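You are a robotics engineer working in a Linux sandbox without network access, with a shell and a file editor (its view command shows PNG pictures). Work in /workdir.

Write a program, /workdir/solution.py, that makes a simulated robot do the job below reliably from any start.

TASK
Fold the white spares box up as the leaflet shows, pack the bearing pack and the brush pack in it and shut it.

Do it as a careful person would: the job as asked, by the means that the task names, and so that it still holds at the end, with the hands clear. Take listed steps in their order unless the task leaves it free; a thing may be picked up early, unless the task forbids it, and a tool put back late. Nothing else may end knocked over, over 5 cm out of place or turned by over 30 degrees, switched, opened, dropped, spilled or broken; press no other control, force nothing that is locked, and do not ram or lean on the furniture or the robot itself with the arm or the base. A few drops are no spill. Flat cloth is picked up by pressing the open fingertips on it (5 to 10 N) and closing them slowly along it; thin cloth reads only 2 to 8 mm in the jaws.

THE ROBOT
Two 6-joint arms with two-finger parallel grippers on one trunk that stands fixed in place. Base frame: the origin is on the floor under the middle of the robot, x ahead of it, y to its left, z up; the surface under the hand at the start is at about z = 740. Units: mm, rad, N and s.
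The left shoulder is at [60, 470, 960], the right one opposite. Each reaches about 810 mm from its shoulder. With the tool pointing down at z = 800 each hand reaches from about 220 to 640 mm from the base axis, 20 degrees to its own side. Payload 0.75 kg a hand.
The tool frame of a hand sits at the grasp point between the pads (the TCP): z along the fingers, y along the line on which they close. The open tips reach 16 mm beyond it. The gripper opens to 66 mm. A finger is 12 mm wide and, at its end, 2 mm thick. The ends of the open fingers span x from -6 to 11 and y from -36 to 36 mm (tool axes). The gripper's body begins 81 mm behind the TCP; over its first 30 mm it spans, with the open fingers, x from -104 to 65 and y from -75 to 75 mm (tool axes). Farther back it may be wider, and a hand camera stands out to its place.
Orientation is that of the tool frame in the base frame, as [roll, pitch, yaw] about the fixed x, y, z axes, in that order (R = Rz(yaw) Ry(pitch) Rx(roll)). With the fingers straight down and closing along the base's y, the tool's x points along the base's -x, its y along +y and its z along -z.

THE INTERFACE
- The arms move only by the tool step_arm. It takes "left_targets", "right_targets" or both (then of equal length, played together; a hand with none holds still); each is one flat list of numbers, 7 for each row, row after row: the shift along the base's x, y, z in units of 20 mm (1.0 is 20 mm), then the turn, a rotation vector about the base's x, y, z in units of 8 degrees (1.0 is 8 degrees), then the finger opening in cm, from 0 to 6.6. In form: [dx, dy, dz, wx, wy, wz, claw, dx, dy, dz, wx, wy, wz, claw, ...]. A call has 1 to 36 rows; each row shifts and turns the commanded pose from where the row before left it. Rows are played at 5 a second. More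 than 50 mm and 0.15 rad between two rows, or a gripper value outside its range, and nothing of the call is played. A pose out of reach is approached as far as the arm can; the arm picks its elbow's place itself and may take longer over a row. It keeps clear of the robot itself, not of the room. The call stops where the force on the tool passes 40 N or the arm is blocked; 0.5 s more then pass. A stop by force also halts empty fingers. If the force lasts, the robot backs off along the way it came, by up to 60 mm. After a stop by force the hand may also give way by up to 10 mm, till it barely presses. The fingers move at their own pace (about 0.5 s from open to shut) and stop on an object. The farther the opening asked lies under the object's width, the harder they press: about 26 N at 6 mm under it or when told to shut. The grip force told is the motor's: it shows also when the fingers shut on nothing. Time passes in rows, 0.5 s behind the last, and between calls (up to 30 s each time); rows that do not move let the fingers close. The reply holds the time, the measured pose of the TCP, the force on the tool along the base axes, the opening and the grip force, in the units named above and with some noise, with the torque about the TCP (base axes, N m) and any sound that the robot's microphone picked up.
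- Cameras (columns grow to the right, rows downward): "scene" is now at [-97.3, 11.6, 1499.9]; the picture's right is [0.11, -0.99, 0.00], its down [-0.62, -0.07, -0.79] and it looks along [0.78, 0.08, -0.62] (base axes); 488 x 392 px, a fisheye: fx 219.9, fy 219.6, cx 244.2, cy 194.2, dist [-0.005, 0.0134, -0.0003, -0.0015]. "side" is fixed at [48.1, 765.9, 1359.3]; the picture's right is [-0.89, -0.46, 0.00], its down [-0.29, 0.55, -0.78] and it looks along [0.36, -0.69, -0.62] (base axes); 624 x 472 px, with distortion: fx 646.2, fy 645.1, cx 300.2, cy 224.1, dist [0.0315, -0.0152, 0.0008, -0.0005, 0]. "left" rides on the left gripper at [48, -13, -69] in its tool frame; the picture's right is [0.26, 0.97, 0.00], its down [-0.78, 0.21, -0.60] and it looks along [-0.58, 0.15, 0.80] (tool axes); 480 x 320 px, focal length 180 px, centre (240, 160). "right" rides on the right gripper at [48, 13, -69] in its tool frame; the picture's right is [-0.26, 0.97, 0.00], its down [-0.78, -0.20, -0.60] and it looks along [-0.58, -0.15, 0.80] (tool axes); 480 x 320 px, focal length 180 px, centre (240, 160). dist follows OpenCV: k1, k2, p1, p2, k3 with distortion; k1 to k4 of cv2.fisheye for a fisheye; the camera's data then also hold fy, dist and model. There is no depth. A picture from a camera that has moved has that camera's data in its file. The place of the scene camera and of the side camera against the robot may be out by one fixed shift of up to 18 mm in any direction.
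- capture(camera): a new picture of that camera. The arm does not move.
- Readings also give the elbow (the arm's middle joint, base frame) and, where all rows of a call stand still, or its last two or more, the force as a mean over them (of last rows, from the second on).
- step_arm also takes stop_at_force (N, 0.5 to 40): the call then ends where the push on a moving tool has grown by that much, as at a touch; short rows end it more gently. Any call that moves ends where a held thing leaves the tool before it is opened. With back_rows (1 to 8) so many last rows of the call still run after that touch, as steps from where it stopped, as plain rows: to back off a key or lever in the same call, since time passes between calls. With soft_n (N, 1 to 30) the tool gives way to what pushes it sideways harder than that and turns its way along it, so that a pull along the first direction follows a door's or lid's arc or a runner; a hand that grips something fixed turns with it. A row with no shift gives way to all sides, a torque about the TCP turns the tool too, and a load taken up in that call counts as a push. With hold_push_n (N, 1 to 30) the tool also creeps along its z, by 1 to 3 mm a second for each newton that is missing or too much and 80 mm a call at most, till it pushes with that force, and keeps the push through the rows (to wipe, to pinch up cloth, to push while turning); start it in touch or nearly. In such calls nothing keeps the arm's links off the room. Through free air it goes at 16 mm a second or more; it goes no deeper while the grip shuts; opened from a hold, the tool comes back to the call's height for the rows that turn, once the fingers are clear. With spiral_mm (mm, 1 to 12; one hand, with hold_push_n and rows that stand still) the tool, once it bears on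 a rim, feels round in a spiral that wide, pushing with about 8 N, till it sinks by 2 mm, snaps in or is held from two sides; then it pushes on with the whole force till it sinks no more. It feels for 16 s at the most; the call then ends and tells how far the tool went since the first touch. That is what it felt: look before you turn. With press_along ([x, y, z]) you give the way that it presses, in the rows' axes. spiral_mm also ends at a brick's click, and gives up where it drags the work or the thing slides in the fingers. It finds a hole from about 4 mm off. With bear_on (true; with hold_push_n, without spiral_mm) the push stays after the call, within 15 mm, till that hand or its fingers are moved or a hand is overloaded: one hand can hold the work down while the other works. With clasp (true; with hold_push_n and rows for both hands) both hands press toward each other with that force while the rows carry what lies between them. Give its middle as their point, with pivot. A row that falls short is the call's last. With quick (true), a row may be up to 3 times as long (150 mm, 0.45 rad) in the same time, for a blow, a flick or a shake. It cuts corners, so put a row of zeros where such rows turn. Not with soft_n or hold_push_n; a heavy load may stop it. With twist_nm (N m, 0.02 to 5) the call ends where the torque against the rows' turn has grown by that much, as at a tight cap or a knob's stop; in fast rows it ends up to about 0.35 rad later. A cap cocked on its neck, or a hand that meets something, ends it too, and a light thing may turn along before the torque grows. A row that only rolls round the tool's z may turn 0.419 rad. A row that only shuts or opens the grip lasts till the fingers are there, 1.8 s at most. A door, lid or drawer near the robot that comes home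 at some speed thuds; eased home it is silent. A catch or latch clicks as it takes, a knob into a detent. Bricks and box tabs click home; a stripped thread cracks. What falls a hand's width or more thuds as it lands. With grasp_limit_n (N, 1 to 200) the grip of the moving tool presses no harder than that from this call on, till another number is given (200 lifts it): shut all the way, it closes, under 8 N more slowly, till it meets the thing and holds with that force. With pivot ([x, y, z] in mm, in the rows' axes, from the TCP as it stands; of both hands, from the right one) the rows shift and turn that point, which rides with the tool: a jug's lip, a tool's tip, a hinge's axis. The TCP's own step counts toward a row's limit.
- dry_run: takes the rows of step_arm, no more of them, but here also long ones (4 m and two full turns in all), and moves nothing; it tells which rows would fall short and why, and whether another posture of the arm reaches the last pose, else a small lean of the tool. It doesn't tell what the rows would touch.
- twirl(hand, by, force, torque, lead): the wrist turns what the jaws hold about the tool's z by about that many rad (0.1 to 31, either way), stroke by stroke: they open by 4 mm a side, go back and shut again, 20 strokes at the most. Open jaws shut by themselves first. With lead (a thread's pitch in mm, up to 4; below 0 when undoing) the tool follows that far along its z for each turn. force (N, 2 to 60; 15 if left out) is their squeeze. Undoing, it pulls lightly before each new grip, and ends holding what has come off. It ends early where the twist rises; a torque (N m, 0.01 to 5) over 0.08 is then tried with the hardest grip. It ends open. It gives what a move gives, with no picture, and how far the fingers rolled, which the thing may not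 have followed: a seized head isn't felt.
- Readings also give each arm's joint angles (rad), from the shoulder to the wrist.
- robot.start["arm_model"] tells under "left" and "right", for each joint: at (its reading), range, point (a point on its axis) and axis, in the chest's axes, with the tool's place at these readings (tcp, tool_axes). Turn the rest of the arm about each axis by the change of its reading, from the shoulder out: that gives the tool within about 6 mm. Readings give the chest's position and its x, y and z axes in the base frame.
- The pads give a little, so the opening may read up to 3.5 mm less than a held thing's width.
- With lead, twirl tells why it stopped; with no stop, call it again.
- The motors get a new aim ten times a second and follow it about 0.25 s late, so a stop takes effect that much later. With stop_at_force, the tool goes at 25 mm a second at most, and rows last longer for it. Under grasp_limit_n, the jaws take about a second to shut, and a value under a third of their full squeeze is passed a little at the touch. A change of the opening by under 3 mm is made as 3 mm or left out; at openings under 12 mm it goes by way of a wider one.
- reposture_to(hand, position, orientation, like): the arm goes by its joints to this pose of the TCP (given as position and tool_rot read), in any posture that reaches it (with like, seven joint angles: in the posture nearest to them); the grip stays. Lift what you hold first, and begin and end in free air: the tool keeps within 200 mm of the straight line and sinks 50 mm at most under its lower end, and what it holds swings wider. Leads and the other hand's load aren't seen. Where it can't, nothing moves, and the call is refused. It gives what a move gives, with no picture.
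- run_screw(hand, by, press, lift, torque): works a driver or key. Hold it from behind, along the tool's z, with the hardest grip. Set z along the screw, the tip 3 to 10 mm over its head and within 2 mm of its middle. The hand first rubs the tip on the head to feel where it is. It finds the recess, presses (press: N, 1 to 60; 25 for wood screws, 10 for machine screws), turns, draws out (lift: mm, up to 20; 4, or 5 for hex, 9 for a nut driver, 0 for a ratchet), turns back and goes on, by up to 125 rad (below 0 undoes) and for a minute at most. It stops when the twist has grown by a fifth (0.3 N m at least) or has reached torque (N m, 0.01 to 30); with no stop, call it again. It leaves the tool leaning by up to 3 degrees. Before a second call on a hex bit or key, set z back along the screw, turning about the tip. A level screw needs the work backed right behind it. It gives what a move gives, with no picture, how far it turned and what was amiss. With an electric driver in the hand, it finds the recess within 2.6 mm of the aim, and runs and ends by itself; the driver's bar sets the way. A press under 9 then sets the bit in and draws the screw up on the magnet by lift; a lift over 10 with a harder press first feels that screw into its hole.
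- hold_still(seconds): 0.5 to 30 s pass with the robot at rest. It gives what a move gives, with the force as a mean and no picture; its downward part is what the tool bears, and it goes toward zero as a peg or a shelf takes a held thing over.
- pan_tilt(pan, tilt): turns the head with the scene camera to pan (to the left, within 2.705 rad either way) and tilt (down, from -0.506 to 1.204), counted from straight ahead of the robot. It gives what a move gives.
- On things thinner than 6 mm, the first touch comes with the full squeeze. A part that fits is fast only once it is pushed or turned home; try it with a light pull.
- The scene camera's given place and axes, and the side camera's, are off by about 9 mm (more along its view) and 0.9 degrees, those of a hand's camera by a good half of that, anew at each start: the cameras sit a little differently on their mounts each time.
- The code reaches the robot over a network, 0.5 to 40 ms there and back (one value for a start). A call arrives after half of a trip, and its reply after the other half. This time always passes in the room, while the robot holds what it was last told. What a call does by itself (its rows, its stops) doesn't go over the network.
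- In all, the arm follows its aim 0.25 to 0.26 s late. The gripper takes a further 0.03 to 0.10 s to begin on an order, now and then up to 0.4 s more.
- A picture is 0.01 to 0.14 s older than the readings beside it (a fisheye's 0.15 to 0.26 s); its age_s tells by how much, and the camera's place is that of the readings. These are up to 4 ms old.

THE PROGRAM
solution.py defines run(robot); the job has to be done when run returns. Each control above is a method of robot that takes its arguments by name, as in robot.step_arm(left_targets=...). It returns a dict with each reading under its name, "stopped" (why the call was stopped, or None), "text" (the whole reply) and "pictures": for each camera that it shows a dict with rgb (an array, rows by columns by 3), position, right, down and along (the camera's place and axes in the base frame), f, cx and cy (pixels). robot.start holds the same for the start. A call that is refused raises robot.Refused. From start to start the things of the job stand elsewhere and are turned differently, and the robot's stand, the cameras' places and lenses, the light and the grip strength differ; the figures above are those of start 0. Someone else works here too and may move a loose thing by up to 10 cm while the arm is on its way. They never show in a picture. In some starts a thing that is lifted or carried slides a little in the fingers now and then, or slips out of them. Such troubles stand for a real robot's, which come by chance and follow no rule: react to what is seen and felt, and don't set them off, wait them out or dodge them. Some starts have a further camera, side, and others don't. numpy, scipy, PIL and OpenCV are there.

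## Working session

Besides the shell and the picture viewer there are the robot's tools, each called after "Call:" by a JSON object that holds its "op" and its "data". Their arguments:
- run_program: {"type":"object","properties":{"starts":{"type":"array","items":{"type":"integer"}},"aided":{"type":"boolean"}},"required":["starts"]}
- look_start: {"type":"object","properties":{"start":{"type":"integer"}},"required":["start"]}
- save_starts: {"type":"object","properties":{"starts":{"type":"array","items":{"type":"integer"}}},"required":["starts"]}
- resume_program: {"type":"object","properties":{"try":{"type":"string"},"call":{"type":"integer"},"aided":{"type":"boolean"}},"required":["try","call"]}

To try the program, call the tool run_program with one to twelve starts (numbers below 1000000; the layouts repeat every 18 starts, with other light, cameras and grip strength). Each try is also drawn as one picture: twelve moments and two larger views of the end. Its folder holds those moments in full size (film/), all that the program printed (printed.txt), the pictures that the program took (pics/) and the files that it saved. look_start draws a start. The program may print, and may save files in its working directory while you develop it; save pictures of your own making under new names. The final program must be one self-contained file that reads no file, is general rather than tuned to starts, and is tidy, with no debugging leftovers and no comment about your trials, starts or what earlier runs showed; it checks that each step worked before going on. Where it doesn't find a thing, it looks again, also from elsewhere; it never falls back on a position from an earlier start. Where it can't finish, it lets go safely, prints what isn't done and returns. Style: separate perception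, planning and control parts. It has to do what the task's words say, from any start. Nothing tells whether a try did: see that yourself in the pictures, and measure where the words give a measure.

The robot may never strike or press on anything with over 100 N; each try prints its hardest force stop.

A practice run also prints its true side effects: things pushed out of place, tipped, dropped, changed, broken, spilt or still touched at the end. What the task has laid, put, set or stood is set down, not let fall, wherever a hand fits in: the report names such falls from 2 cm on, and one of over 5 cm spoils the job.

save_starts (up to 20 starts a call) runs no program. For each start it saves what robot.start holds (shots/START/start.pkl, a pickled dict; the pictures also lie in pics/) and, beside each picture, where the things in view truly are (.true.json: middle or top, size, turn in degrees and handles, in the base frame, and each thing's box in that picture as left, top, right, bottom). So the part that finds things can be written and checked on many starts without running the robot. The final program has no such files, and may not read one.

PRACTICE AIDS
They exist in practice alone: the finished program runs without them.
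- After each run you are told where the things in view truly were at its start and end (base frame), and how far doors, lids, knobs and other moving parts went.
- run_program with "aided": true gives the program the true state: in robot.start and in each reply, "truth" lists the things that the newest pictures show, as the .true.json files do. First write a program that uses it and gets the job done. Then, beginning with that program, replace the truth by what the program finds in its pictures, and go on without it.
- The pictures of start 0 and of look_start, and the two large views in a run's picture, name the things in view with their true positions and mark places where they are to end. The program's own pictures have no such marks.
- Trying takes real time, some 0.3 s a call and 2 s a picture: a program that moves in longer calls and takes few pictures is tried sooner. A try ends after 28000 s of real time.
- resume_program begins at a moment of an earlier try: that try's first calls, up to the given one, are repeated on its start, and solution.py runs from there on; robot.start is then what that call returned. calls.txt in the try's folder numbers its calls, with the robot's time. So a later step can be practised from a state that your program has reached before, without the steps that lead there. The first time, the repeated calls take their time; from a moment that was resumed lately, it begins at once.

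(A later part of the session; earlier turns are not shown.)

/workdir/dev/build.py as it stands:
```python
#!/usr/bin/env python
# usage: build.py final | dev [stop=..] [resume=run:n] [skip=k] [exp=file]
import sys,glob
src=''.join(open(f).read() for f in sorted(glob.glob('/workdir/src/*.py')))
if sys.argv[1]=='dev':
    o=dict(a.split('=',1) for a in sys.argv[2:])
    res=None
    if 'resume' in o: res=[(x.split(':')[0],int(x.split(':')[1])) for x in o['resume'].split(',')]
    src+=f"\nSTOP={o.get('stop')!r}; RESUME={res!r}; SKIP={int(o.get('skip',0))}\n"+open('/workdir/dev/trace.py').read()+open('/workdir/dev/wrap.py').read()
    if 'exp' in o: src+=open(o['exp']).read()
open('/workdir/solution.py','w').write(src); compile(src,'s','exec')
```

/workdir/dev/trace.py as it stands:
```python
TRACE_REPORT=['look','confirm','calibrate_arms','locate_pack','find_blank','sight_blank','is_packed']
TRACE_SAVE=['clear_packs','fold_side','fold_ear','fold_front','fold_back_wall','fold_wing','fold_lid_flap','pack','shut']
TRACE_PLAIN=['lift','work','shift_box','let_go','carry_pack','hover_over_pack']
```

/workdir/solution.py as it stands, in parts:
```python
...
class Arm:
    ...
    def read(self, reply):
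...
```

```bash
cd /workdir && awk 'length>120' src/*.py; python dev/build.py final && cp solution.py tmp/final_v4.py && wc -l solution.py && diff tmp/final_v3.py solution.py; python -c "import ast;ast.parse(open('solution.py').read())"
```

```text
2023 solution.py
1113c1113,1115
<     first = stroke(0, 0, 0, 34, 48)
---
>     high = 48 if now["inner wall"] < 45 else 40      # a top that is bent already would catch the finger
>     first = stroke(0, 0, 0, 34, high)
>     upright = [first, stroke(68, 3, 28, 38, high), stroke(84, 8, 38, 42, high), stroke(85, 12, 60, 44, min(high, 45))]
1115d1116
<         [first, stroke(68, 3, 28, 38, 48), stroke(84, 8, 38, 42, 48), stroke(85, 12, 60, 44, 45)],
1125c1126
<             + [by("right", path, sliding=True) for path in strokes]
---
>             + [by("right", upright, sliding=True, lag=11)] + [by("right", path, sliding=True) for path in strokes]
```

Call:
{"op": "run_program", "data": {"starts": [226,227,228,229,230,231,232,233,234,235,236,237]}}

```text
start 226: the program ran to its end; ended at 1386 s after 637 calls; force stops 0; side effects: none; picture: runs/082_start226/film.png
truly, at the start (base frame, mm): white spares box middle [417.0, 134.0, 741.0], turned -23.0 degrees; bearing pack middle [373.0, -210.0, 748.0], turned -40.0 degrees; white spares box inside top [417.0, 136.0, 743.0], turned -23.0 degrees; brush pack middle [493.0, -236.0, 748.0], turned 5.0 degrees; white spares box left side middle [316.0, 177.0, 741.0], turned to -0.0 degrees (shut 90.0, open 0.0); white spares box back wall middle [459.0, 235.0, 741.0], turned to -0.0 degrees (shut 90.0, open 0.0); white spares box left back ear middle [358.0, 276.0, 741.0], turned to 0.0 degrees (shut 90.0, open 0.0); white spares box front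 wall middle [374.0, 33.0, 741.0], turned to -0.0 degrees (shut 90.0, open 0.0); white spares box left front ear middle [274.0, 78.0, 741.0], turned to -0.0 degrees (shut 90.0, open 0.0); white spares box right side middle [517.0, 91.0, 741.0], turned to -0.0 degrees (shut 90.0, open 0.0); white spares box wall top middle [362.0, 5.0, 741.0], turned to -0.0 degrees (shut 90.0, open 0.0); white spares box right back ear middle [559.0, 191.0, 741.0], turned to 0.0 degrees (shut 90.0, open 0.0); white spares box lid middle [500.0, 330.0, 741.0], turned to 0.0 degrees (shut 90.0, open 0.0); white spares box left lid wing middle [411.0, 372.0, 741.0], turned to 0.0 degrees (shut 90.0, open 0.0); white spares box inner wall middle [350.0, -23.0, 741.0], turned to -0.0 degrees (shut 90.0, open 0.0); white spares box right front ear middle [475.0, -8.0, 741.0], turned to -0.0 degrees (shut 90.0, open 0.0)
truly, at the end (base frame, mm): white spares box middle [387.0, -21.0, 741.0], turned 0.0 degrees; bearing pack middle [388.0, -44.0, 751.0], turned 2.0 degrees; white spares box inside top [387.0, -19.0, 743.0], turned 0.0 degrees; brush pack middle [383.0, 16.0, 751.0], turned 0.0 degrees; white spares box wall top middle [386.0, -99.0, 797.0], turned to 88.9 degrees (shut 90.0, open 0.0); white spares box left front ear middle [334.0, -99.0, 769.0], turned to 89.6 degrees (shut 90.0, open 0.0); white spares box front wall middle [386.0, -103.0, 769.0], turned to 89.5 degrees (shut 90.0, open 0.0); white spares box inner wall middle [387.0, -96.0, 769.0], turned to 90.3 degrees (shut 90.0, open 0.0); white spares box lid flap middle [387.0, -91.0, 768.0], turned to 85.8 degrees (shut 90.0, open 0.0); white spares box right front ear middle [439.0, -100.0, 769.0], turned to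 89.6 degrees (shut 90.0, open 0.0); white spares box left back ear middle [335.0, 58.0, 769.0], turned to 90.0 degrees (shut 90.0, open 0.0); white spares box back wall middle [387.0, 62.0, 769.0], turned to 87.9 degrees (shut 90.0, open 0.0); white spares box right back ear middle [440.0, 57.0, 769.0], turned to 89.9 degrees (shut 90.0, open 0.0); white spares box left side middle [305.0, -20.0, 769.0], turned to 89.7 degrees (shut 90.0, open 0.0); white spares box lid middle [387.0, -14.0, 794.0], turned to 94.0 degrees (shut 90.0, open 0.0); white spares box left lid wing middle [311.0, -16.0, 773.0], turned to 91.5 degrees (shut 90.0, open 0.0)
truly, parts that move: white spares box left side turns from 90 (shut) to 0 (open) degrees: -0 at the start, -0 to 142.9 on the way, 89.7 at the end; white spares box back wall turns from 90 (shut) to 0 (open) degrees: -0 at the start, -1.8 to 90.5 on the way, 87.9 at the end; white spares box left back ear turns from 90 (shut) to 0 (open) degrees: 0 at the start, -18.2 to 152.6 on the way, 90 at the end; white spares box front wall turns from 90 (shut) to 0 (open) degrees: -0 at the start, -0.2 to 90.5 on the way, 89.5 at the end; white spares box left front ear turns from 90 (shut) to 0 (open) degrees: -0 at the start, -18.3 to 149.5 on the way, 89.6 at the end; white spares box right side turns from 90 (shut) to 0 (open) degrees: -0 at the start, -0 to 142 on the way, 89.7 at the end; white spares box wall top turns from 90 (shut) to 0 (open) degrees: -0 at the start, -0 to 90.8 on the way, 88.9 at the end; white spares box right back ear turns from 90 (shut) to 0 (open) degrees: 0 at the start, -15 to 154.6 on the way, 89.9 at the end
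The box is folded, packed and shut.

start 227: the program ran to its end; ended at 1394 s after 635 calls; force stops 0; side effects: none; picture: runs/082_start227/film.png
truly, at the start (base frame, mm): white spares box middle [442.0, 63.0, 741.0], turned -8.0 degrees; bearing pack middle [268.0, -186.0, 748.0], turned 13.0 degrees; white spares box inside top [442.0, 64.0, 743.0], turned -8.0 degrees; brush pack middle [393.0, -234.0, 748.0], turned -9.0 degrees; white spares box left side middle [334.0, 78.0, 741.0], turned to -0.0 degrees (shut 90.0, open 0.0); white spares box left front ear middle [319.0, -28.0, 741.0], turned to -0.0 degrees (shut 90.0, open 0.0); white spares box left back ear middle [350.0, 185.0, 741.0], turned to 0.0 degrees (shut 90.0, open 0.0); white spares box front wall middle [426.0, -46.0, 741.0], turned to -0.0 degrees (shut 90.0, open 0.0); white spares box back wall middle [458.0, 171.0, 741.0], turned to -0.0 degrees (shut 90.0, open 0.0); white spares box wall top middle [422.0, -76.0, 741.0], turned to -0.0 degrees (shut 90.0, open 0.0); white spares box inner wall middle [417.0, -106.0, 741.0], turned to -0.0 degrees (shut 90.0, open 0.0); white spares box right side middle [550.0, 47.0, 741.0], turned to -0.0 degrees (shut 90.0, open 0.0); white spares box left lid wing middle [376.0, 291.0, 741.0], turned to 0.0 degrees (shut 90.0, open 0.0); white spares box right front ear middle [534.0, -60.0, 741.0], turned to -0.0 degrees (shut 90.0, open 0.0); white spares box right back ear middle [566.0, 153.0, 741.0], turned to 0.0 degrees (shut 90.0, open 0.0); white spares box lid middle [473.0, 274.0, 741.0], turned to 0.0 degrees (shut 90.0, open 0.0)
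truly, at the end (base frame, mm): white spares box middle [387.0, -11.0, 741.0], turned 0.0 degrees; bearing pack middle [389.0, -34.0, 751.0], turned 1.0 degrees; white spares box inside top [387.0, -10.0, 743.0], turned 0.0 degrees; brush pack middle [385.0, 24.0, 751.0], turned 0.0 degrees; white spares box wall top middle [387.0, -90.0, 797.0], turned to 85.0 degrees (shut 90.0, open 0.0); white spares box left front ear middle [335.0, -90.0, 769.0], turned to 89.6 degrees (shut 90.0, open 0.0); white spares box front wall middle [387.0, -93.0, 769.0], turned to 89.5 degrees (shut 90.0, open 0.0); white spares box inner wall middle [387.0, -86.0, 770.0], turned to 94.2 degrees (shut 90.0, open 0.0); white spares box lid flap middle [387.0, -82.0, 767.0], turned to 85.2 degrees (shut 90.0, open 0.0); white spares box left back ear middle [335.0, 67.0, 769.0], turned to 89.5 degrees (shut 90.0, open 0.0); white spares box back wall middle [388.0, 71.0, 769.0], turned to 87.9 degrees (shut 90.0, open 0.0); white spares box right front ear middle [439.0, -90.0, 769.0], turned to 89.6 degrees (shut 90.0, open 0.0); white spares box right back ear middle [440.0, 67.0, 769.0], turned to 89.7 degrees (shut 90.0, open 0.0)
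truly, parts that move: white spares box left side turns from 90 (shut) to 0 (open) degrees: -0 at the start, -0 to 141.5 on the way, 89.7 at the end; white spares box left front ear turns from 90 (shut) to 0 (open) degrees: -0 at the start, -14.2 to 150.6 on the way, 89.6 at the end; white spares box left back ear turns from 90 (shut) to 0 (open) degrees: 0 at the start, -14.2 to 154.4 on the way, 89.5 at the end; white spares box front wall turns from 90 (shut) to 0 (open) degrees: -0 at the start, -0.2 to 90.5 on the way, 89.5 at the end; white spares box back wall turns from 90 (shut) to 0 (open) degrees: -0 at the start, -1.7 to 90.5 on the way, 87.9 at the end; white spares box wall top turns from 90 (shut) to 0 (open) degrees: -0 at the start, -0 to 87 on the way, 85 at the end; white spares box inner wall turns from 90 (shut) to 0 (open) degrees: -0 at the start, -0 to 133.5 on the way, 94.2 at the end; white spares box right side turns from 90 (shut) to 0 (open) degrees: -0 at the start, -0 to 143.4 on the way, 89.7 at the end
The box is folded, packed and shut.

start 228: the program ran to its end; ended at 1372 s after 627 calls; force stops 0; side effects: none; picture: runs/082_start228/film.png
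truly, at the start (base frame, mm): white spares box middle [424.0, 135.0, 741.0], turned 27.0 degrees; bearing pack middle [322.0, -236.0, 748.0], turned -19.0 degrees; white spares box inside top [423.0, 137.0, 743.0], turned 27.0 degrees; brush pack middle [319.0, -84.0, 748.0], turned -12.0 degrees; white spares box left side middle [327.0, 86.0, 741.0], turned to -0.0 degrees (shut 90.0, open 0.0); white spares box left back ear middle [279.0, 182.0, 741.0], turned to 0.0 degrees (shut 90.0, open 0.0); white spares box back wall middle [375.0, 233.0, 741.0], turned to -0.0 degrees (shut 90.0, open 0.0); white spares box left front ear middle [375.0, -10.0, 741.0], turned to -0.0 degrees (shut 90.0, open 0.0); white spares box left lid wing middle [239.0, 285.0, 741.0], turned to 0.0 degrees (shut 90.0, open 0.0); white spares box front wall middle [473.0, 37.0, 741.0], turned to -0.0 degrees (shut 90.0, open 0.0); white spares box lid middle [329.0, 326.0, 741.0], turned to 0.0 degrees (shut 90.0, open 0.0); white spares box right side middle [522.0, 184.0, 741.0], turned to -0.0 degrees (shut 90.0, open 0.0); white spares box right back ear middle [473.0, 280.0, 741.0], turned to 0.0 degrees (shut 90.0, open 0.0); white spares box wall top middle [487.0, 10.0, 741.0], turned to -0.0 degrees (shut 90.0, open 0.0); white spares box inner wall middle [501.0, -17.0, 741.0], turned to -0.0 degrees (shut 90.0, open 0.0); white spares box right front ear middle [570.0, 88.0, 741.0], turned to -0.0 degrees (shut 90.0, open 0.0)
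truly, at the end (base frame, mm): white spares box middle [389.0, -11.0, 741.0], turned -1.0 degrees; bearing pack middle [390.0, -34.0, 751.0], turned 0.0 degrees; white spares box inside top [389.0, -10.0, 743.0], turned -1.0 degrees; white spares box wall top middle [387.0, -90.0, 797.0], turned to 88.8 degrees (shut 90.0, open 0.0); white spares box left front ear middle [335.0, -89.0, 769.0], turned to 89.6 degrees (shut 90.0, open 0.0); white spares box front wall middle [387.0, -93.0, 769.0], turned to 89.5 degrees (shut 90.0, open 0.0); white spares box inner wall middle [387.0, -86.0, 769.0], turned to 90.4 degrees (shut 90.0, open 0.0); white spares box left back ear middle [338.0, 68.0, 769.0], turned to 89.5 degrees (shut 90.0, open 0.0); white spares box lid flap middle [387.0, -82.0, 767.0], turned to 85.2 degrees (shut 90.0, open 0.0); white spares box back wall middle [390.0, 71.0, 769.0], turned to 87.9 degrees (shut 90.0, open 0.0); white spares box right front ear middle [439.0, -91.0, 769.0], turned to 89.6 degrees (shut 90.0, open 0.0); white spares box right back ear middle [442.0, 66.0, 769.0], turned to 89.5 degrees (shut 90.0, open 0.0)
truly, parts that move: white spares box left side turns from 90 (shut) to 0 (open) degrees: -0 at the start, -0 to 142.7 on the way, 89.7 at the end; white spares box left back ear turns from 90 (shut) to 0 (open) degrees: 0 at the start, -17.6 to 150.5 on the way, 89.5 at the end; white spares box back wall turns from 90 (shut) to 0 (open) degrees: -0 at the start, -2 to 90.5 on the way, 87.9 at the end; white spares box left front ear turns from 90 (shut) to 0 (open) degrees: -0 at the start, -17.6 to 149.7 on the way, 89.6 at the end; white spares box left lid wing turns from 90 (shut) to 0 (open) degrees: 0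 at the start, 0 to 155 on the way, 91.9 at the end; white spares box front wall turns from 90 (shut) to 0 (open) degrees: -0 at the start, -0.2 to 90.6 on the way, 89.5 at the end; white spares box lid turns from 90 (shut) to 0 (open) degrees: 0 at the start, -2 to 94.6 on the way, 94.6 at the end; white spares box right side turns from 90 (shut) to 0 (open) degrees: -0 at the start, -0 to 145.8 on the way, 89.7 at the end
The box is folded, packed and shut.

start 229: the program ran to its end; ended at 1398 s after 625 calls; force stops 0; side effects: none; picture: runs/082_start229/film.png
truly, at the start (base frame, mm): white spares box middle [391.0, 78.0, 741.0], turned -28.0 degrees; bearing pack middle [336.0, -176.0, 748.0], turned 31.0 degrees; white spares box inside top [392.0, 79.0, 743.0], turned -28.0 degrees; brush pack middle [547.0, -171.0, 748.0], turned 20.0 degrees; white spares box left side middle [295.0, 130.0, 741.0], turned to -0.0 degrees (shut 90.0, open 0.0); white spares box left back ear middle [346.0, 224.0, 741.0], turned to 0.0 degrees (shut 90.0, open 0.0); white spares box back wall middle [443.0, 174.0, 741.0], turned to 0.0 degrees (shut 90.0, open 0.0); white spares box left front ear middle [244.0, 35.0, 742.0], turned to -0.0 degrees (shut 90.0, open 0.0); white spares box front wall middle [339.0, -18.0, 742.0], turned to 0.0 degrees (shut 90.0, open 0.0); white spares box wall top middle [325.0, -46.0, 742.0], turned to 0.0 degrees (shut 90.0, open 0.0); white spares box right side middle [487.0, 26.0, 741.0], turned to 0.0 degrees (shut 90.0, open 0.0); white spares box inner wall middle [310.0, -72.0, 742.0], turned to 0.0 degrees (shut 90.0, open 0.0); white spares box right back ear middle [538.0, 121.0, 741.0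], turned to 0.0 degrees (shut 90.0, open 0.0); white spares box right front ear middle [436.0, -69.0, 742.0], turned to 0.0 degrees (shut 90.0, open 0.0); white spares box left lid wing middle [408.0, 315.0, 741.0], turned to 0.0 degrees (shut 90.0, open 0.0); white spares box lid middle [492.0, 266.0, 741.0], turned to 0.0 degrees (shut 90.0, open 0.0)
truly, at the end (base frame, mm): white spares box middle [390.0, -38.0, 741.0], turned -1.0 degrees; bearing pack middle [390.0, -59.0, 751.0], turned 0.0 degrees; white spares box inside top [390.0, -37.0, 743.0], turned -1.0 degrees; brush pack middle [388.0, -2.0, 751.0], turned -1.0 degrees; white spares box wall top middle [389.0, -117.0, 797.0], turned to 89.6 degrees (shut 90.0, open 0.0); white spares box left front ear middle [337.0, -116.0, 769.0], turned to 89.6 degrees (shut 90.0, open 0.0); white spares box front wall middle [389.0, -120.0, 769.0], turned to 89.5 degrees (shut 90.0, open 0.0); white spares box inner wall middle [389.0, -113.0, 769.0], turned to 89.7 degrees (shut 90.0, open 0.0); white spares box lid flap middle [389.0, -109.0, 768.0], turned to 85.5 degrees (shut 90.0, open 0.0); white spares box right front ear middle [442.0, -118.0, 769.0], turned to 89.6 degrees (shut 90.0, open 0.0); white spares box left back ear middle [339.0, 41.0, 769.0], turned to 89.5 degrees (shut 90.0, open 0.0); white spares box back wall middle [392.0, 44.0, 769.0], turned to 87.8 degrees (shut 90.0, open 0.0); white spares box left side middle [309.0, -37.0, 769.0], turned to 89.7 degrees (shut 90.0, open 0.0); white spares box left lid wing middle [314.0, -33.0, 772.0], turned to 91.4 degrees (shut 90.0, open 0.0); white spares box lid middle [391.0, -31.0, 794.0], turned to 94.3 degrees (shut 90.0, open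 0.0); white spares box right back ear middle [444.0, 39.0, 769.0], turned to 89.5 degrees (shut 90.0, open 0.0)
truly, parts that move: white spares box left side turns from 90 (shut) to 0 (open) degrees: -0 at the start, -0 to 142.5 on the way, 89.7 at the end; white spares box left back ear turns from 90 (shut) to 0 (open) degrees: 0 at the start, -17 to 150.2 on the way, 89.5 at the end; white spares box back wall turns from 90 (shut) to 0 (open) degrees: 0 at the start, -1.7 to 90.5 on the way, 87.8 at the end; white spares box left front ear turns from 90 (shut) to 0 (open) degrees: -0 at the start, -17 to 150 on the way, 89.6 at the end; white spares box front wall turns from 90 (shut) to 0 (open) degrees: 0 at the start, -0.2 to 90.5 on the way, 89.5 at the end; white spares box wall top turns from 90 (shut) to 0 (open) degrees: 0 at the start, -0.2 to 91.5 on the way, 89.6 at the end; white spares box right side turns from 90 (shut) to 0 (open) degrees: 0 at the start, 0 to 143.1 on the way, 89.7 at the end; white spares box inner wall turns from 90 (shut) to 0 (open) degrees: 0 at the start, 0 to 126 on the way, 89.7 at the end
The box is folded, packed and shut.

start 230: the program ran to its end; ended at 1295 s after 600 calls; force stops 0; side effects: none; picture: runs/082_start230/film.png
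truly, at the start (base frame, mm): white spares box middle [452.0, 123.0, 741.0], turned -4.0 degrees; bearing pack middle [291.0, -177.0, 748.0], turned -34.0 degrees; white spares box inside top [452.0, 124.0, 743.0], turned -4.0 degrees; brush pack middle [464.0, -177.0, 748.0], turned -28.0 degrees; white spares box left side middle [343.0, 130.0, 741.0], turned to -0.0 degrees (shut 90.0, open 0.0); white spares box left back ear middle [350.0, 237.0, 741.0], turned to 0.0 degrees (shut 90.0, open 0.0); white spares box left front ear middle [337.0, 22.0, 741.0], turned to -0.0 degrees (shut 90.0, open 0.0); white spares box back wall middle [459.0, 232.0, 741.0], turned to -0.0 degrees (shut 90.0, open 0.0); white spares box front wall middle [445.0, 14.0, 741.0], turned to -0.0 degrees (shut 90.0, open 0.0); white spares box wall top middle [443.0, -17.0, 741.0], turned to -0.0 degrees (shut 90.0, open 0.0); white spares box left lid wing middle [368.0, 345.0, 741.0], turned to 0.0 degrees (shut 90.0, open 0.0); white spares box inner wall middle [441.0, -48.0, 741.0], turned to -0.0 degrees (shut 90.0, open 0.0); white spares box right side middle [561.0, 116.0, 741.0], turned to -0.0 degrees (shut 90.0, open 0.0); white spares box lid middle [466.0, 335.0, 741.0], turned to 0.0 degrees (shut 90.0, open 0.0); white spares box right back ear middle [568.0, 223.0, 741.0], turned to 0.0 degrees (shut 90.0, open 0.0); white spares box right front ear middle [554.0, 8.0, 741.0], turned to -0.0 degrees (shut 90.0, open 0.0)
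truly, at the end (base frame, mm): white spares box middle [386.0, -31.0, 741.0], turned -1.0 degrees; bearing pack middle [387.0, -51.0, 751.0], turned 0.0 degrees; white spares box inside top [386.0, -29.0, 743.0], turned -1.0 degrees; brush pack middle [383.0, 6.0, 751.0], turned -1.0 degrees; white spares box wall top middle [384.0, -109.0, 797.0], turned to 88.5 degrees (shut 90.0, open 0.0); white spares box left front ear middle [332.0, -109.0, 769.0], turned to 89.6 degrees (shut 90.0, open 0.0); white spares box front wall middle [384.0, -113.0, 769.0], turned to 89.5 degrees (shut 90.0, open 0.0); white spares box inner wall middle [384.0, -106.0, 770.0], turned to 90.8 degrees (shut 90.0, open 0.0); white spares box lid flap middle [385.0, -101.0, 768.0], turned to 85.4 degrees (shut 90.0, open 0.0); white spares box right front ear middle [437.0, -110.0, 769.0], turned to 89.6 degrees (shut 90.0, open 0.0); white spares box left back ear middle [334.0, 48.0, 769.0], turned to 89.5 degrees (shut 90.0, open 0.0); white spares box back wall middle [387.0, 52.0, 769.0], turned to 87.8 degrees (shut 90.0, open 0.0); white spares box left side middle [304.0, -30.0, 769.0], turned to 89.6 degrees (shut 90.0, open 0.0); white spares box lid middle [386.0, -24.0, 794.0], turned to 94.4 degrees (shut 90.0, open 0.0); white spares box left lid wing middle [309.0, -25.0, 772.0], turned to 89.8 degrees (shut 90.0, open 0.0); white spares box right back ear middle [439.0, 47.0, 769.0], turned to 89.5 degrees (shut 90.0, open 0.0)
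truly, parts that move: white spares box left side turns from 90 (shut) to 0 (open) degrees: -0 at the start, -0 to 143.3 on the way, 89.6 at the end; white spares box left back ear turns from 90 (shut) to 0 (open) degrees: 0 at the start, -19.4 to 154.7 on the way, 89.5 at the end; white spares box left front ear turns from 90 (shut) to 0 (open) degrees: -0 at the start, -19.4 to 149.5 on the way, 89.6 at the end; white spares box back wall turns from 90 (shut) to 0 (open) degrees: -0 at the start, -2.1 to 90.5 on the way, 87.8 at the end; white spares box front wall turns from 90 (shut) to 0 (open) degrees: -0 at the start, -0.2 to 90.5 on the way, 89.5 at the end; white spares box wall top turns from 90 (shut) to 0 (open) degrees: -0 at the start, -0 to 90.3 on the way, 88.5 at the end; white spares box left lid wing turns from 90 (shut) to 0 (open) degrees: 0 at the start, 0 to 151.5 on the way, 89.8 at the end; white spares box inner wall turns from 90 (shut) to 0 (open) degrees: -0 at the start, -0 to 123 on the way, 90.8 at the end
The box is folded, packed and shut.

start 231: the program ran to its end; ended at 1582 s after 714 calls; force stops 0; side effects: none; picture: runs/082_start231/film.png
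truly, at the start (base frame, mm): white spares box middle [443.0, 40.0, 741.0], turned -16.0 degrees; bearing pack middle [360.0, -247.0, 748.0], turned -7.0 degrees; white spares box inside top [443.0, 42.0, 743.0], turned -16.0 degrees; brush pack middle [476.0, -201.0, 748.0], turned 30.0 degrees; white spares box inner wall middle [395.0, -124.0, 741.0], turned to -0.0 degrees (shut 90.0, open 0.0); white spares box wall top middle [404.0, -94.0, 741.0], turned to -0.0 degrees (shut 90.0, open 0.0); white spares box front wall middle [412.0, -65.0, 741.0], turned to -0.0 degrees (shut 90.0, open 0.0); white spares box left front ear middle [308.0, -33.0, 741.0], turned to -0.0 degrees (shut 90.0, open 0.0); white spares box right front ear middle [518.0, -93.0, 741.0], turned to -0.0 degrees (shut 90.0, open 0.0); white spares box left side middle [338.0, 71.0, 741.0], turned to -0.0 degrees (shut 90.0, open 0.0); white spares box left back ear middle [368.0, 174.0, 741.0], turned to 0.0 degrees (shut 90.0, open 0.0); white spares box right side middle [548.0, 10.0, 741.0], turned to -0.0 degrees (shut 90.0, open 0.0); white spares box back wall middle [473.0, 145.0, 741.0], turned to -0.0 degrees (shut 90.0, open 0.0); white spares box left lid wing middle [409.0, 276.0, 741.0], turned to 0.0 degrees (shut 90.0, open 0.0); white spares box lid middle [502.0, 245.0, 741.0], turned to 0.0 degrees (shut 90.0, open 0.0); white spares box right back ear middle [577.0, 113.0, 741.0], turned to 0.0 degrees (shut 90.0, open 0.0)
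truly, at the end (base frame, mm): white spares box middle [388.0, -27.0, 741.0], turned 0.0 degrees; bearing pack middle [389.0, -46.0, 751.0], turned 0.0 degrees; white spares box inside top [388.0, -25.0, 743.0], turned 0.0 degrees; brush pack middle [385.0, 11.0, 751.0], turned 1.0 degrees; white spares box wall top middle [389.0, -105.0, 797.0], turned to 89.5 degrees (shut 90.0, open 0.0); white spares box left front ear middle [337.0, -105.0, 769.0], turned to 89.6 degrees (shut 90.0, open 0.0); white spares box front wall middle [389.0, -108.0, 769.0], turned to 89.5 degrees (shut 90.0, open 0.0); white spares box inner wall middle [389.0, -101.0, 769.0], turned to 89.8 degrees (shut 90.0, open 0.0); white spares box lid flap middle [389.0, -97.0, 767.0], turned to 85.3 degrees (shut 90.0, open 0.0); white spares box right front ear middle [441.0, -105.0, 769.0], turned to 89.6 degrees (shut 90.0, open 0.0); white spares box left back ear middle [336.0, 51.0, 769.0], turned to 89.5 degrees (shut 90.0, open 0.0); white spares box back wall middle [387.0, 56.0, 769.0], turned to 87.9 degrees (shut 90.0, open 0.0); white spares box left side middle [307.0, -27.0, 769.0], turned to 90.8 degrees (shut 90.0, open 0.0); white spares box right back ear middle [440.0, 52.0, 769.0], turned to 89.6 degrees (shut 90.0, open 0.0); white spares box left lid wing middle [312.0, -23.0, 772.0], turned to 92.3 degrees (shut 90.0, open 0.0); white spares box lid middle [388.0, -20.0, 793.0], turned to 94.5 degrees (shut 90.0, open 0.0)
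truly, parts that move: white spares box inner wall turns from 90 (shut) to 0 (open) degrees: -0 at the start, -0 to 123.9 on the way, 89.8 at the end; white spares box wall top turns from 90 (shut) to 0 (open) degrees: -0 at the start, -0.2 to 91.3 on the way, 89.5 at the end; white spares box front wall turns from 90 (shut) to 0 (open) degrees: -0 at the start, -0.2 to 90.6 on the way, 89.5 at the end; white spares box left front ear turns from 90 (shut) to 0 (open) degrees: -0 at the start, -21.6 to 150.2 on the way, 89.6 at the end; white spares box right front ear turns from 90 (shut) to 0 (open) degrees: -0 at the start, -3.5 to 148.8 on the way, 89.6 at the end; white spares box left side turns from 90 (shut) to 0 (open) degrees: -0 at the start, -0 to 144.1 on the way, 90.8 at the end; white spares box left back ear turns from 90 (shut) to 0 (open) degrees: 0 at the start, -21.6 to 151.9 on the way, 89.5 at the end; white spares box right side turns from 90 (shut) to 0 (open) degrees: -0 at the start, -0 to 136.2 on the way, 89.7 at the end
The box is folded, packed and shut.

start 232: the program ran to its end; ended at 1422 s after 627 calls; force stops 0; side effects: none; picture: runs/082_start232/film.png
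truly, at the start (base frame, mm): white spares box middle [426.0, 77.0, 741.0], turned 8.0 degrees; bearing pack middle [291.0, -228.0, 748.0], turned -30.0 degrees; white spares box inside top [426.0, 79.0, 743.0], turned 8.0 degrees; brush pack middle [411.0, -244.0, 748.0], turned -20.0 degrees; white spares box inner wall middle [451.0, -92.0, 741.0], turned to -0.0 degrees (shut 90.0, open 0.0); white spares box left front ear middle [334.0, -45.0, 741.0], turned to -0.0 degrees (shut 90.0, open 0.0); white spares box wall top middle [446.0, -62.0, 741.0], turned to -0.0 degrees (shut 90.0, open 0.0); white spares box front wall middle [442.0, -31.0, 741.0], turned to -0.0 degrees (shut 90.0, open 0.0); white spares box left side middle [318.0, 61.0, 741.0], turned to -0.0 degrees (shut 90.0, open 0.0); white spares box left back ear middle [302.0, 168.0, 741.0], turned to 0.0 degrees (shut 90.0, open 0.0); white spares box back wall middle [410.0, 185.0, 741.0], turned to -0.0 degrees (shut 90.0, open 0.0); white spares box right front ear middle [549.0, -13.0, 741.0], turned to -0.0 degrees (shut 90.0, open 0.0); white spares box left lid wing middle [297.0, 277.0, 741.0], turned to 0.0 degrees (shut 90.0, open 0.0); white spares box lid middle [395.0, 288.0, 741.0], turned to 0.0 degrees (shut 90.0, open 0.0); white spares box right side middle [534.0, 93.0, 741.0], turned to -0.0 degrees (shut 90.0, open 0.0); white spares box right back ear middle [518.0, 199.0, 741.0], turned to 0.0 degrees (shut 90.0, open 0.0)
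truly, at the end (base frame, mm): white spares box middle [385.0, -38.0, 741.0], turned 0.0 degrees; bearing pack middle [387.0, -59.0, 751.0], turned 0.0 degrees; white spares box inside top [385.0, -36.0, 743.0], turned 0.0 degrees; brush pack middle [384.0, -1.0, 751.0], turned 0.0 degrees; white spares box wall top middle [385.0, -117.0, 797.0], turned to 88.0 degrees (shut 90.0, open 0.0); white spares box left front ear middle [333.0, -116.0, 769.0], turned to 89.6 degrees (shut 90.0, open 0.0); white spares box front wall middle [385.0, -120.0, 769.0], turned to 89.5 degrees (shut 90.0, open 0.0); white spares box inner wall middle [385.0, -113.0, 770.0], turned to 91.3 degrees (shut 90.0, open 0.0); white spares box lid flap middle [385.0, -108.0, 768.0], turned to 85.6 degrees (shut 90.0, open 0.0); white spares box right front ear middle [438.0, -117.0, 769.0], turned to 89.6 degrees (shut 90.0, open 0.0); white spares box left back ear middle [333.0, 40.0, 769.0], turned to 89.7 degrees (shut 90.0, open 0.0); white spares box back wall middle [386.0, 45.0, 769.0], turned to 87.8 degrees (shut 90.0, open 0.0); white spares box left side middle [304.0, -38.0, 769.0], turned to 89.7 degrees (shut 90.0, open 0.0); white spares box left lid wing middle [309.0, -33.0, 772.0], turned to 91.7 degrees (shut 90.0, open 0.0); white spares box lid middle [385.0, -31.0, 794.0], turned to 94.2 degrees (shut 90.0, open 0.0); white spares box right back ear middle [438.0, 40.0, 769.0], turned to 89.5 degrees (shut 90.0, open 0.0)
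truly, parts that move: white spares box inner wall turns from 90 (shut) to 0 (open) degrees: -0 at the start, -0 to 133.3 on the way, 91.3 at the end; white spares box left front ear turns from 90 (shut) to 0 (open) degrees: -0 at the start, -20.3 to 149.3 on the way, 89.6 at the end; white spares box wall top turns from 90 (shut) to 0 (open) degrees: -0 at the start, -0 to 90.1 on the way, 88 at the end; white spares box front wall turns from 90 (shut) to 0 (open) degrees: -0 at the start, -0.2 to 90.5 on the way, 89.5 at the end; white spares box left side turns from 90 (shut) to 0 (open) degrees: -0 at the start, -0 to 143.6 on the way, 89.7 at the end; white spares box left back ear turns from 90 (shut) to 0 (open) degrees: 0 at the start, -20.2 to 151.2 on the way, 89.7 at the end; white spares box back wall turns from 90 (shut) to 0 (open) degrees: -0 at the start, -1.8 to 90.5 on the way, 87.8 at the end; white spares box right front ear turns from 90 (shut) to 0 (open) degrees: -0 at the start, -16 to 149.9 on the way, 89.6 at the end
The box is folded, packed and shut.

start 233: the program ran to its end; ended at 1333 s after 631 calls; force stops 0; side effects: none; picture: runs/082_start233/film.png
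truly, at the start (base frame, mm): white spares box middle [420.0, 94.0, 741.0], turned -4.0 degrees; bearing pack middle [381.0, -154.0, 748.0], turned -23.0 degrees; white spares box inside top [420.0, 96.0, 743.0], turned -4.0 degrees; brush pack middle [567.0, -208.0, 748.0], turned -25.0 degrees; white spares box left side middle [311.0, 101.0, 741.0], turned to -0.0 degrees (shut 90.0, open 0.0); white spares box left back ear middle [318.0, 208.0, 741.0], turned to 0.0 degrees (shut 90.0, open 0.0); white spares box left front ear middle [305.0, -6.0, 741.0], turned to -0.0 degrees (shut 90.0, open 0.0); white spares box back wall middle [427.0, 203.0, 741.0], turned to -0.0 degrees (shut 90.0, open 0.0); white spares box front wall middle [413.0, -15.0, 741.0], turned to -0.0 degrees (shut 90.0, open 0.0); white spares box wall top middle [411.0, -46.0, 741.0], turned to -0.0 degrees (shut 90.0, open 0.0); white spares box right side middle [529.0, 88.0, 741.0], turned to -0.0 degrees (shut 90.0, open 0.0); white spares box left lid wing middle [335.0, 316.0, 741.0], turned to 0.0 degrees (shut 90.0, open 0.0); white spares box inner wall middle [409.0, -76.0, 741.0], turned to -0.0 degrees (shut 90.0, open 0.0); white spares box lid middle [433.0, 307.0, 741.0], turned to 0.0 degrees (shut 90.0, open 0.0); white spares box right back ear middle [535.0, 195.0, 741.0], turned to 0.0 degrees (shut 90.0, open 0.0); white spares box right front ear middle [522.0, -20.0, 741.0], turned to -0.0 degrees (shut 90.0, open 0.0)
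truly, at the end (base frame, mm): white spares box middle [384.0, -15.0, 741.0], turned -1.0 degrees; bearing pack middle [384.0, -38.0, 751.0], turned 0.0 degrees; white spares box inside top [384.0, -14.0, 743.0], turned -1.0 degrees; brush pack middle [376.0, 19.0, 751.0], turned 0.0 degrees; white spares box wall top middle [383.0, -94.0, 796.0], turned to 90.8 degrees (shut 90.0, open 0.0); white spares box left front ear middle [331.0, -93.0, 769.0], turned to 89.6 degrees (shut 90.0, open 0.0); white spares box front wall middle [383.0, -97.0, 769.0], turned to 89.5 degrees (shut 90.0, open 0.0); white spares box inner wall middle [383.0, -90.0, 769.0], turned to 88.4 degrees (shut 90.0, open 0.0); white spares box lid flap middle [383.0, -86.0, 768.0], turned to 85.6 degrees (shut 90.0, open 0.0); white spares box right front ear middle [435.0, -94.0, 769.0], turned to 89.6 degrees (shut 90.0, open 0.0); white spares box left back ear middle [333.0, 64.0, 769.0], turned to 89.5 degrees (shut 90.0, open 0.0); white spares box back wall middle [385.0, 67.0, 769.0], turned to 87.8 degrees (shut 90.0, open 0.0); white spares box right back ear middle [437.0, 62.0, 769.0], turned to 89.6 degrees (shut 90.0, open 0.0); white spares box left side middle [302.0, -14.0, 769.0], turned to 89.7 degrees (shut 90.0, open 0.0)
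truly, parts that move: white spares box left side turns from 90 (shut) to 0 (open) degrees: -0 at the start, -0 to 144 on the way, 89.7 at the end; white spares box left back ear turns from 90 (shut) to 0 (open) degrees: 0 at the start, -21.6 to 153.2 on the way, 89.5 at the end; white spares box left front ear turns from 90 (shut) to 0 (open) degrees: -0 at the start, -21.6 to 150.1 on the way, 89.6 at the end; white spares box back wall turns from 90 (shut) to 0 (open) degrees: -0 at the start, -1.8 to 90.5 on the way, 87.8 at the end; white spares box front wall turns from 90 (shut) to 0 (open) degrees: -0 at the start, -0.4 to 90.5 on the way, 89.5 at the end; white spares box wall top turns from 90 (shut) to 0 (open) degrees: -0 at the start, -0 to 92.6 on the way, 90.8 at the end; white spares box right side turns from 90 (shut) to 0 (open) degrees: -0 at the start, -0 to 143.2 on the way, 89.7 at the end; white spares box left lid wing turns from 90 (shut) to 0 (open) degrees: 0 at the start, -0.6 to 156.3 on the way, 91.4 at the end
The box is folded, packed and shut.

start 234: the program ran to its end; ended at 1443 s after 662 calls; force stops 0; side effects: none; picture: runs/082_start234/film.png
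truly, at the start (base frame, mm): white spares box middle [426.0, 119.0, 741.0], turned -10.0 degrees; bearing pack middle [370.0, -135.0, 748.0], turned -9.0 degrees; white spares box inside top [427.0, 121.0, 743.0], turned -10.0 degrees; brush pack middle [488.0, -161.0, 748.0], turned -16.0 degrees; white spares box left side middle [319.0, 138.0, 741.0], turned to -0.0 degrees (shut 90.0, open 0.0); white spares box left back ear middle [338.0, 244.0, 741.0], turned to 0.0 degrees (shut 90.0, open 0.0); white spares box left front ear middle [300.0, 32.0, 741.0], turned to -0.0 degrees (shut 90.0, open 0.0); white spares box back wall middle [445.0, 227.0, 741.0], turned to -0.0 degrees (shut 90.0, open 0.0); white spares box front wall middle [407.0, 11.0, 741.0], turned to -0.0 degrees (shut 90.0, open 0.0); white spares box inner wall middle [396.0, -49.0, 741.0], turned to -0.0 degrees (shut 90.0, open 0.0); white spares box wall top middle [402.0, -19.0, 741.0], turned to -0.0 degrees (shut 90.0, open 0.0); white spares box left lid wing middle [367.0, 349.0, 741.0], turned to 0.0 degrees (shut 90.0, open 0.0); white spares box right side middle [534.0, 100.0, 741.0], turned to -0.0 degrees (shut 90.0, open 0.0); white spares box lid middle [463.0, 329.0, 741.0], turned to 0.0 degrees (shut 90.0, open 0.0); white spares box right back ear middle [552.0, 206.0, 741.0], turned to 0.0 degrees (shut 90.0, open 0.0); white spares box right front ear middle [515.0, -6.0, 741.0], turned to -0.0 degrees (shut 90.0, open 0.0)
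truly, at the end (base frame, mm): white spares box middle [391.0, -22.0, 741.0], turned 0.0 degrees; bearing pack middle [393.0, -45.0, 751.0], turned 1.0 degrees; white spares box inside top [391.0, -21.0, 743.0], turned 0.0 degrees; brush pack middle [389.0, 15.0, 751.0], turned 0.0 degrees; white spares box wall top middle [391.0, -101.0, 797.0], turned to 88.7 degrees (shut 90.0, open 0.0); white spares box left front ear middle [339.0, -100.0, 769.0], turned to 89.6 degrees (shut 90.0, open 0.0); white spares box front wall middle [391.0, -104.0, 769.0], turned to 89.5 degrees (shut 90.0, open 0.0); white spares box inner wall middle [391.0, -97.0, 769.0], turned to 90.5 degrees (shut 90.0, open 0.0); white spares box lid flap middle [391.0, -92.0, 767.0], turned to 85.2 degrees (shut 90.0, open 0.0); white spares box right front ear middle [443.0, -101.0, 769.0], turned to 89.6 degrees (shut 90.0, open 0.0); white spares box left back ear middle [339.0, 56.0, 769.0], turned to 89.5 degrees (shut 90.0, open 0.0); white spares box back wall middle [391.0, 60.0, 769.0], turned to 87.9 degrees (shut 90.0, open 0.0); white spares box right back ear middle [443.0, 56.0, 769.0], turned to 89.6 degrees (shut 90.0, open 0.0); white spares box left side middle [310.0, -22.0, 769.0], turned to 90.8 degrees (shut 90.0, open 0.0); white spares box lid middle [391.0, -15.0, 793.0], turned to 94.6 degrees (shut 90.0, open 0.0); white spares box left lid wing middle [316.0, -17.0, 772.0], turned to 97.0 degrees (shut 90.0, open 0.0)
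truly, parts that move: white spares box left side turns from 90 (shut) to 0 (open) degrees: -0 at the start, -0 to 142.9 on the way, 90.8 at the end; white spares box left back ear turns from 90 (shut) to 0 (open) degrees: 0 at the start, -18.3 to 153.6 on the way, 89.5 at the end; white spares box left front ear turns from 90 (shut) to 0 (open) degrees: -0 at the start, -18.3 to 149.1 on the way, 89.6 at the end; white spares box back wall turns from 90 (shut) to 0 (open) degrees: -0 at the start, -1.7 to 90.5 on the way, 87.9 at the end; white spares box front wall turns from 90 (shut) to 0 (open) degrees: -0 at the start, -0.2 to 90.5 on the way, 89.5 at the end; white spares box inner wall turns from 90 (shut) to 0 (open) degrees: -0 at the start, -0 to 124.2 on the way, 90.5 at the end; white spares box wall top turns from 90 (shut) to 0 (open) degrees: -0 at the start, -0 to 90.6 on the way, 88.7 at the end; white spares box left lid wing turns from 90 (shut) to 0 (open) degrees: 0 at the start, 0 to 172 on the way, 97 at the end
The box is folded, packed and shut.

start 235: the program ran to its end; ended at 1608 s after 779 calls; force stops 1, the hardest at 40 N; side effects: none; picture: runs/082_start235/film.png
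truly, at the start (base frame, mm): white spares box middle [449.0, 91.0, 741.0], turned 5.0 degrees; bearing pack middle [483.0, -184.0, 748.0], turned 4.0 degrees; white spares box inside top [449.0, 93.0, 743.0], turned 5.0 degrees; brush pack middle [596.0, -152.0, 748.0], turned -7.0 degrees; white spares box left side middle [340.0, 83.0, 741.0], turned to -0.0 degrees (shut 90.0, open 0.0); white spares box left back ear middle [332.0, 190.0, 741.0], turned to 0.0 degrees (shut 90.0, open 0.0); white spares box back wall middle [440.0, 200.0, 741.0], turned to -0.0 degrees (shut 90.0, open 0.0); white spares box left front ear middle [349.0, -25.0, 741.0], turned to -0.0 degrees (shut 90.0, open 0.0); white spares box front wall middle [457.0, -18.0, 741.0], turned to -0.0 degrees (shut 90.0, open 0.0); white spares box left lid wing middle [334.0, 299.0, 741.0], turned to 0.0 degrees (shut 90.0, open 0.0); white spares box inner wall middle [462.0, -79.0, 741.0], turned to -0.0 degrees (shut 90.0, open 0.0); white spares box wall top middle [460.0, -48.0, 741.0], turned to -0.0 degrees (shut 90.0, open 0.0); white spares box lid middle [432.0, 304.0, 741.0], turned to 0.0 degrees (shut 90.0, open 0.0); white spares box right side middle [558.0, 100.0, 741.0], turned to -0.0 degrees (shut 90.0, open 0.0); white spares box right back ear middle [549.0, 207.0, 741.0], turned to 0.0 degrees (shut 90.0, open 0.0); white spares box right front ear middle [566.0, -7.0, 741.0], turned to -0.0 degrees (shut 90.0, open 0.0)
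truly, at the end (base frame, mm): white spares box middle [413.0, -49.0, 741.0], turned -1.0 degrees; bearing pack middle [413.0, -70.0, 751.0], turned 1.0 degrees; white spares box inside top [413.0, -47.0, 743.0], turned -1.0 degrees; brush pack middle [410.0, -13.0, 751.0], turned 0.0 degrees; white spares box wall top middle [412.0, -127.0, 797.0], turned to 89.2 degrees (shut 90.0, open 0.0); white spares box left front ear middle [360.0, -127.0, 769.0], turned to 89.6 degrees (shut 90.0, open 0.0); white spares box front wall middle [412.0, -131.0, 769.0], turned to 89.5 degrees (shut 90.0, open 0.0); white spares box inner wall middle [412.0, -123.0, 769.0], turned to 90.0 degrees (shut 90.0, open 0.0); white spares box lid flap middle [412.0, -119.0, 769.0], turned to 85.8 degrees (shut 90.0, open 0.0); white spares box right front ear middle [464.0, -128.0, 769.0], turned to 89.6 degrees (shut 90.0, open 0.0); white spares box left side middle [331.0, -48.0, 769.0], turned to 90.3 degrees (shut 90.0, open 0.0); white spares box left lid wing middle [337.0, -44.0, 773.0], turned to 92.9 degrees (shut 90.0, open 0.0); white spares box lid middle [413.0, -42.0, 794.0], turned to 94.0 degrees (shut 90.0, open 0.0); white spares box left back ear middle [361.0, 30.0, 769.0], turned to 89.6 degrees (shut 90.0, open 0.0); white spares box back wall middle [413.0, 34.0, 769.0], turned to 87.8 degrees (shut 90.0, open 0.0)
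truly, parts that move: white spares box left side turns from 90 (shut) to 0 (open) degrees: -0 at the start, -0 to 142.8 on the way, 90.3 at the end; white spares box left back ear turns from 90 (shut) to 0 (open) degrees: 0 at the start, -18.2 to 151.8 on the way, 89.6 at the end; white spares box back wall turns from 90 (shut) to 0 (open) degrees: -0 at the start, -1.6 to 90.5 on the way, 87.8 at the end; white spares box left front ear turns from 90 (shut) to 0 (open) degrees: -0 at the start, -18.3 to 150.2 on the way, 89.6 at the end; white spares box front wall turns from 90 (shut) to 0 (open) degrees: -0 at the start, -0.6 to 90.5 on the way, 89.5 at the end; white spares box left lid wing turns from 90 (shut) to 0 (open) degrees: 0 at the start, 0 to 156 on the way, 92.9 at the end; white spares box inner wall turns from 90 (shut) to 0 (open) degrees: -0 at the start, -0 to 127 on the way, 90 at the end; white spares box wall top turns from 90 (shut) to 0 (open) degrees: -0 at the start, -2.5 to 91.1 on the way, 89.2 at the end
The box is folded, packed and shut.

start 236: the program ran to its end; ended at 1454 s after 667 calls; force stops 0; side effects: none; picture: runs/082_start236/film.png
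truly, at the start (base frame, mm): white spares box middle [396.0, 147.0, 741.0], turned 33.0 degrees; bearing pack middle [292.0, -163.0, 748.0], turned -12.0 degrees; white spares box inside top [395.0, 148.0, 743.0], turned 33.0 degrees; brush pack middle [473.0, -205.0, 748.0], turned 43.0 degrees; white spares box left side middle [304.0, 88.0, 741.0], turned to -0.0 degrees (shut 90.0, open 0.0); white spares box left front ear middle [363.0, -3.0, 741.0], turned to -0.0 degrees (shut 90.0, open 0.0); white spares box left back ear middle [246.0, 178.0, 741.0], turned to 0.0 degrees (shut 90.0, open 0.0); white spares box front wall middle [455.0, 55.0, 741.0], turned to -0.0 degrees (shut 90.0, open 0.0); white spares box back wall middle [336.0, 239.0, 741.0], turned to -0.0 degrees (shut 90.0, open 0.0); white spares box wall top middle [472.0, 30.0, 741.0], turned to -0.0 degrees (shut 90.0, open 0.0); white spares box right side middle [487.0, 207.0, 741.0], turned to -0.0 degrees (shut 90.0, open 0.0); white spares box inner wall middle [489.0, 4.0, 741.0], turned to -0.0 degrees (shut 90.0, open 0.0); white spares box right front ear middle [546.0, 116.0, 741.0], turned to -0.0 degrees (shut 90.0, open 0.0); white spares box right back ear middle [428.0, 297.0, 741.0], turned to 0.0 degrees (shut 90.0, open 0.0); white spares box left lid wing middle [195.0, 275.0, 741.0], turned to 0.0 degrees (shut 90.0, open 0.0); white spares box lid middle [279.0, 326.0, 741.0], turned to -0.0 degrees (shut 90.0, open 0.0)
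truly, at the end (base frame, mm): white spares box middle [386.0, -30.0, 741.0], turned 0.0 degrees; bearing pack middle [388.0, -51.0, 751.0], turned 2.0 degrees; white spares box inside top [386.0, -28.0, 743.0], turned 0.0 degrees; brush pack middle [382.0, 7.0, 751.0], turned 1.0 degrees; white spares box wall top middle [386.0, -108.0, 796.0], turned to 91.3 degrees (shut 90.0, open 0.0); white spares box left front ear middle [334.0, -108.0, 769.0], turned to 89.6 degrees (shut 90.0, open 0.0); white spares box front wall middle [386.0, -111.0, 769.0], turned to 89.5 degrees (shut 90.0, open 0.0); white spares box inner wall middle [386.0, -104.0, 769.0], turned to 88.0 degrees (shut 90.0, open 0.0); white spares box lid flap middle [386.0, -100.0, 768.0], turned to 85.5 degrees (shut 90.0, open 0.0); white spares box left back ear middle [333.0, 49.0, 769.0], turned to 89.5 degrees (shut 90.0, open 0.0); white spares box back wall middle [385.0, 53.0, 769.0], turned to 87.9 degrees (shut 90.0, open 0.0); white spares box left side middle [304.0, -30.0, 769.0], turned to 89.7 degrees (shut 90.0, open 0.0); white spares box lid middle [386.0, -22.0, 794.0], turned to 94.3 degrees (shut 90.0, open 0.0); white spares box left lid wing middle [312.0, -25.0, 772.0], turned to 97.9 degrees (shut 90.0, open 0.0); white spares box right back ear middle [437.0, 49.0, 769.0], turned to 89.5 degrees (shut 90.0, open 0.0)
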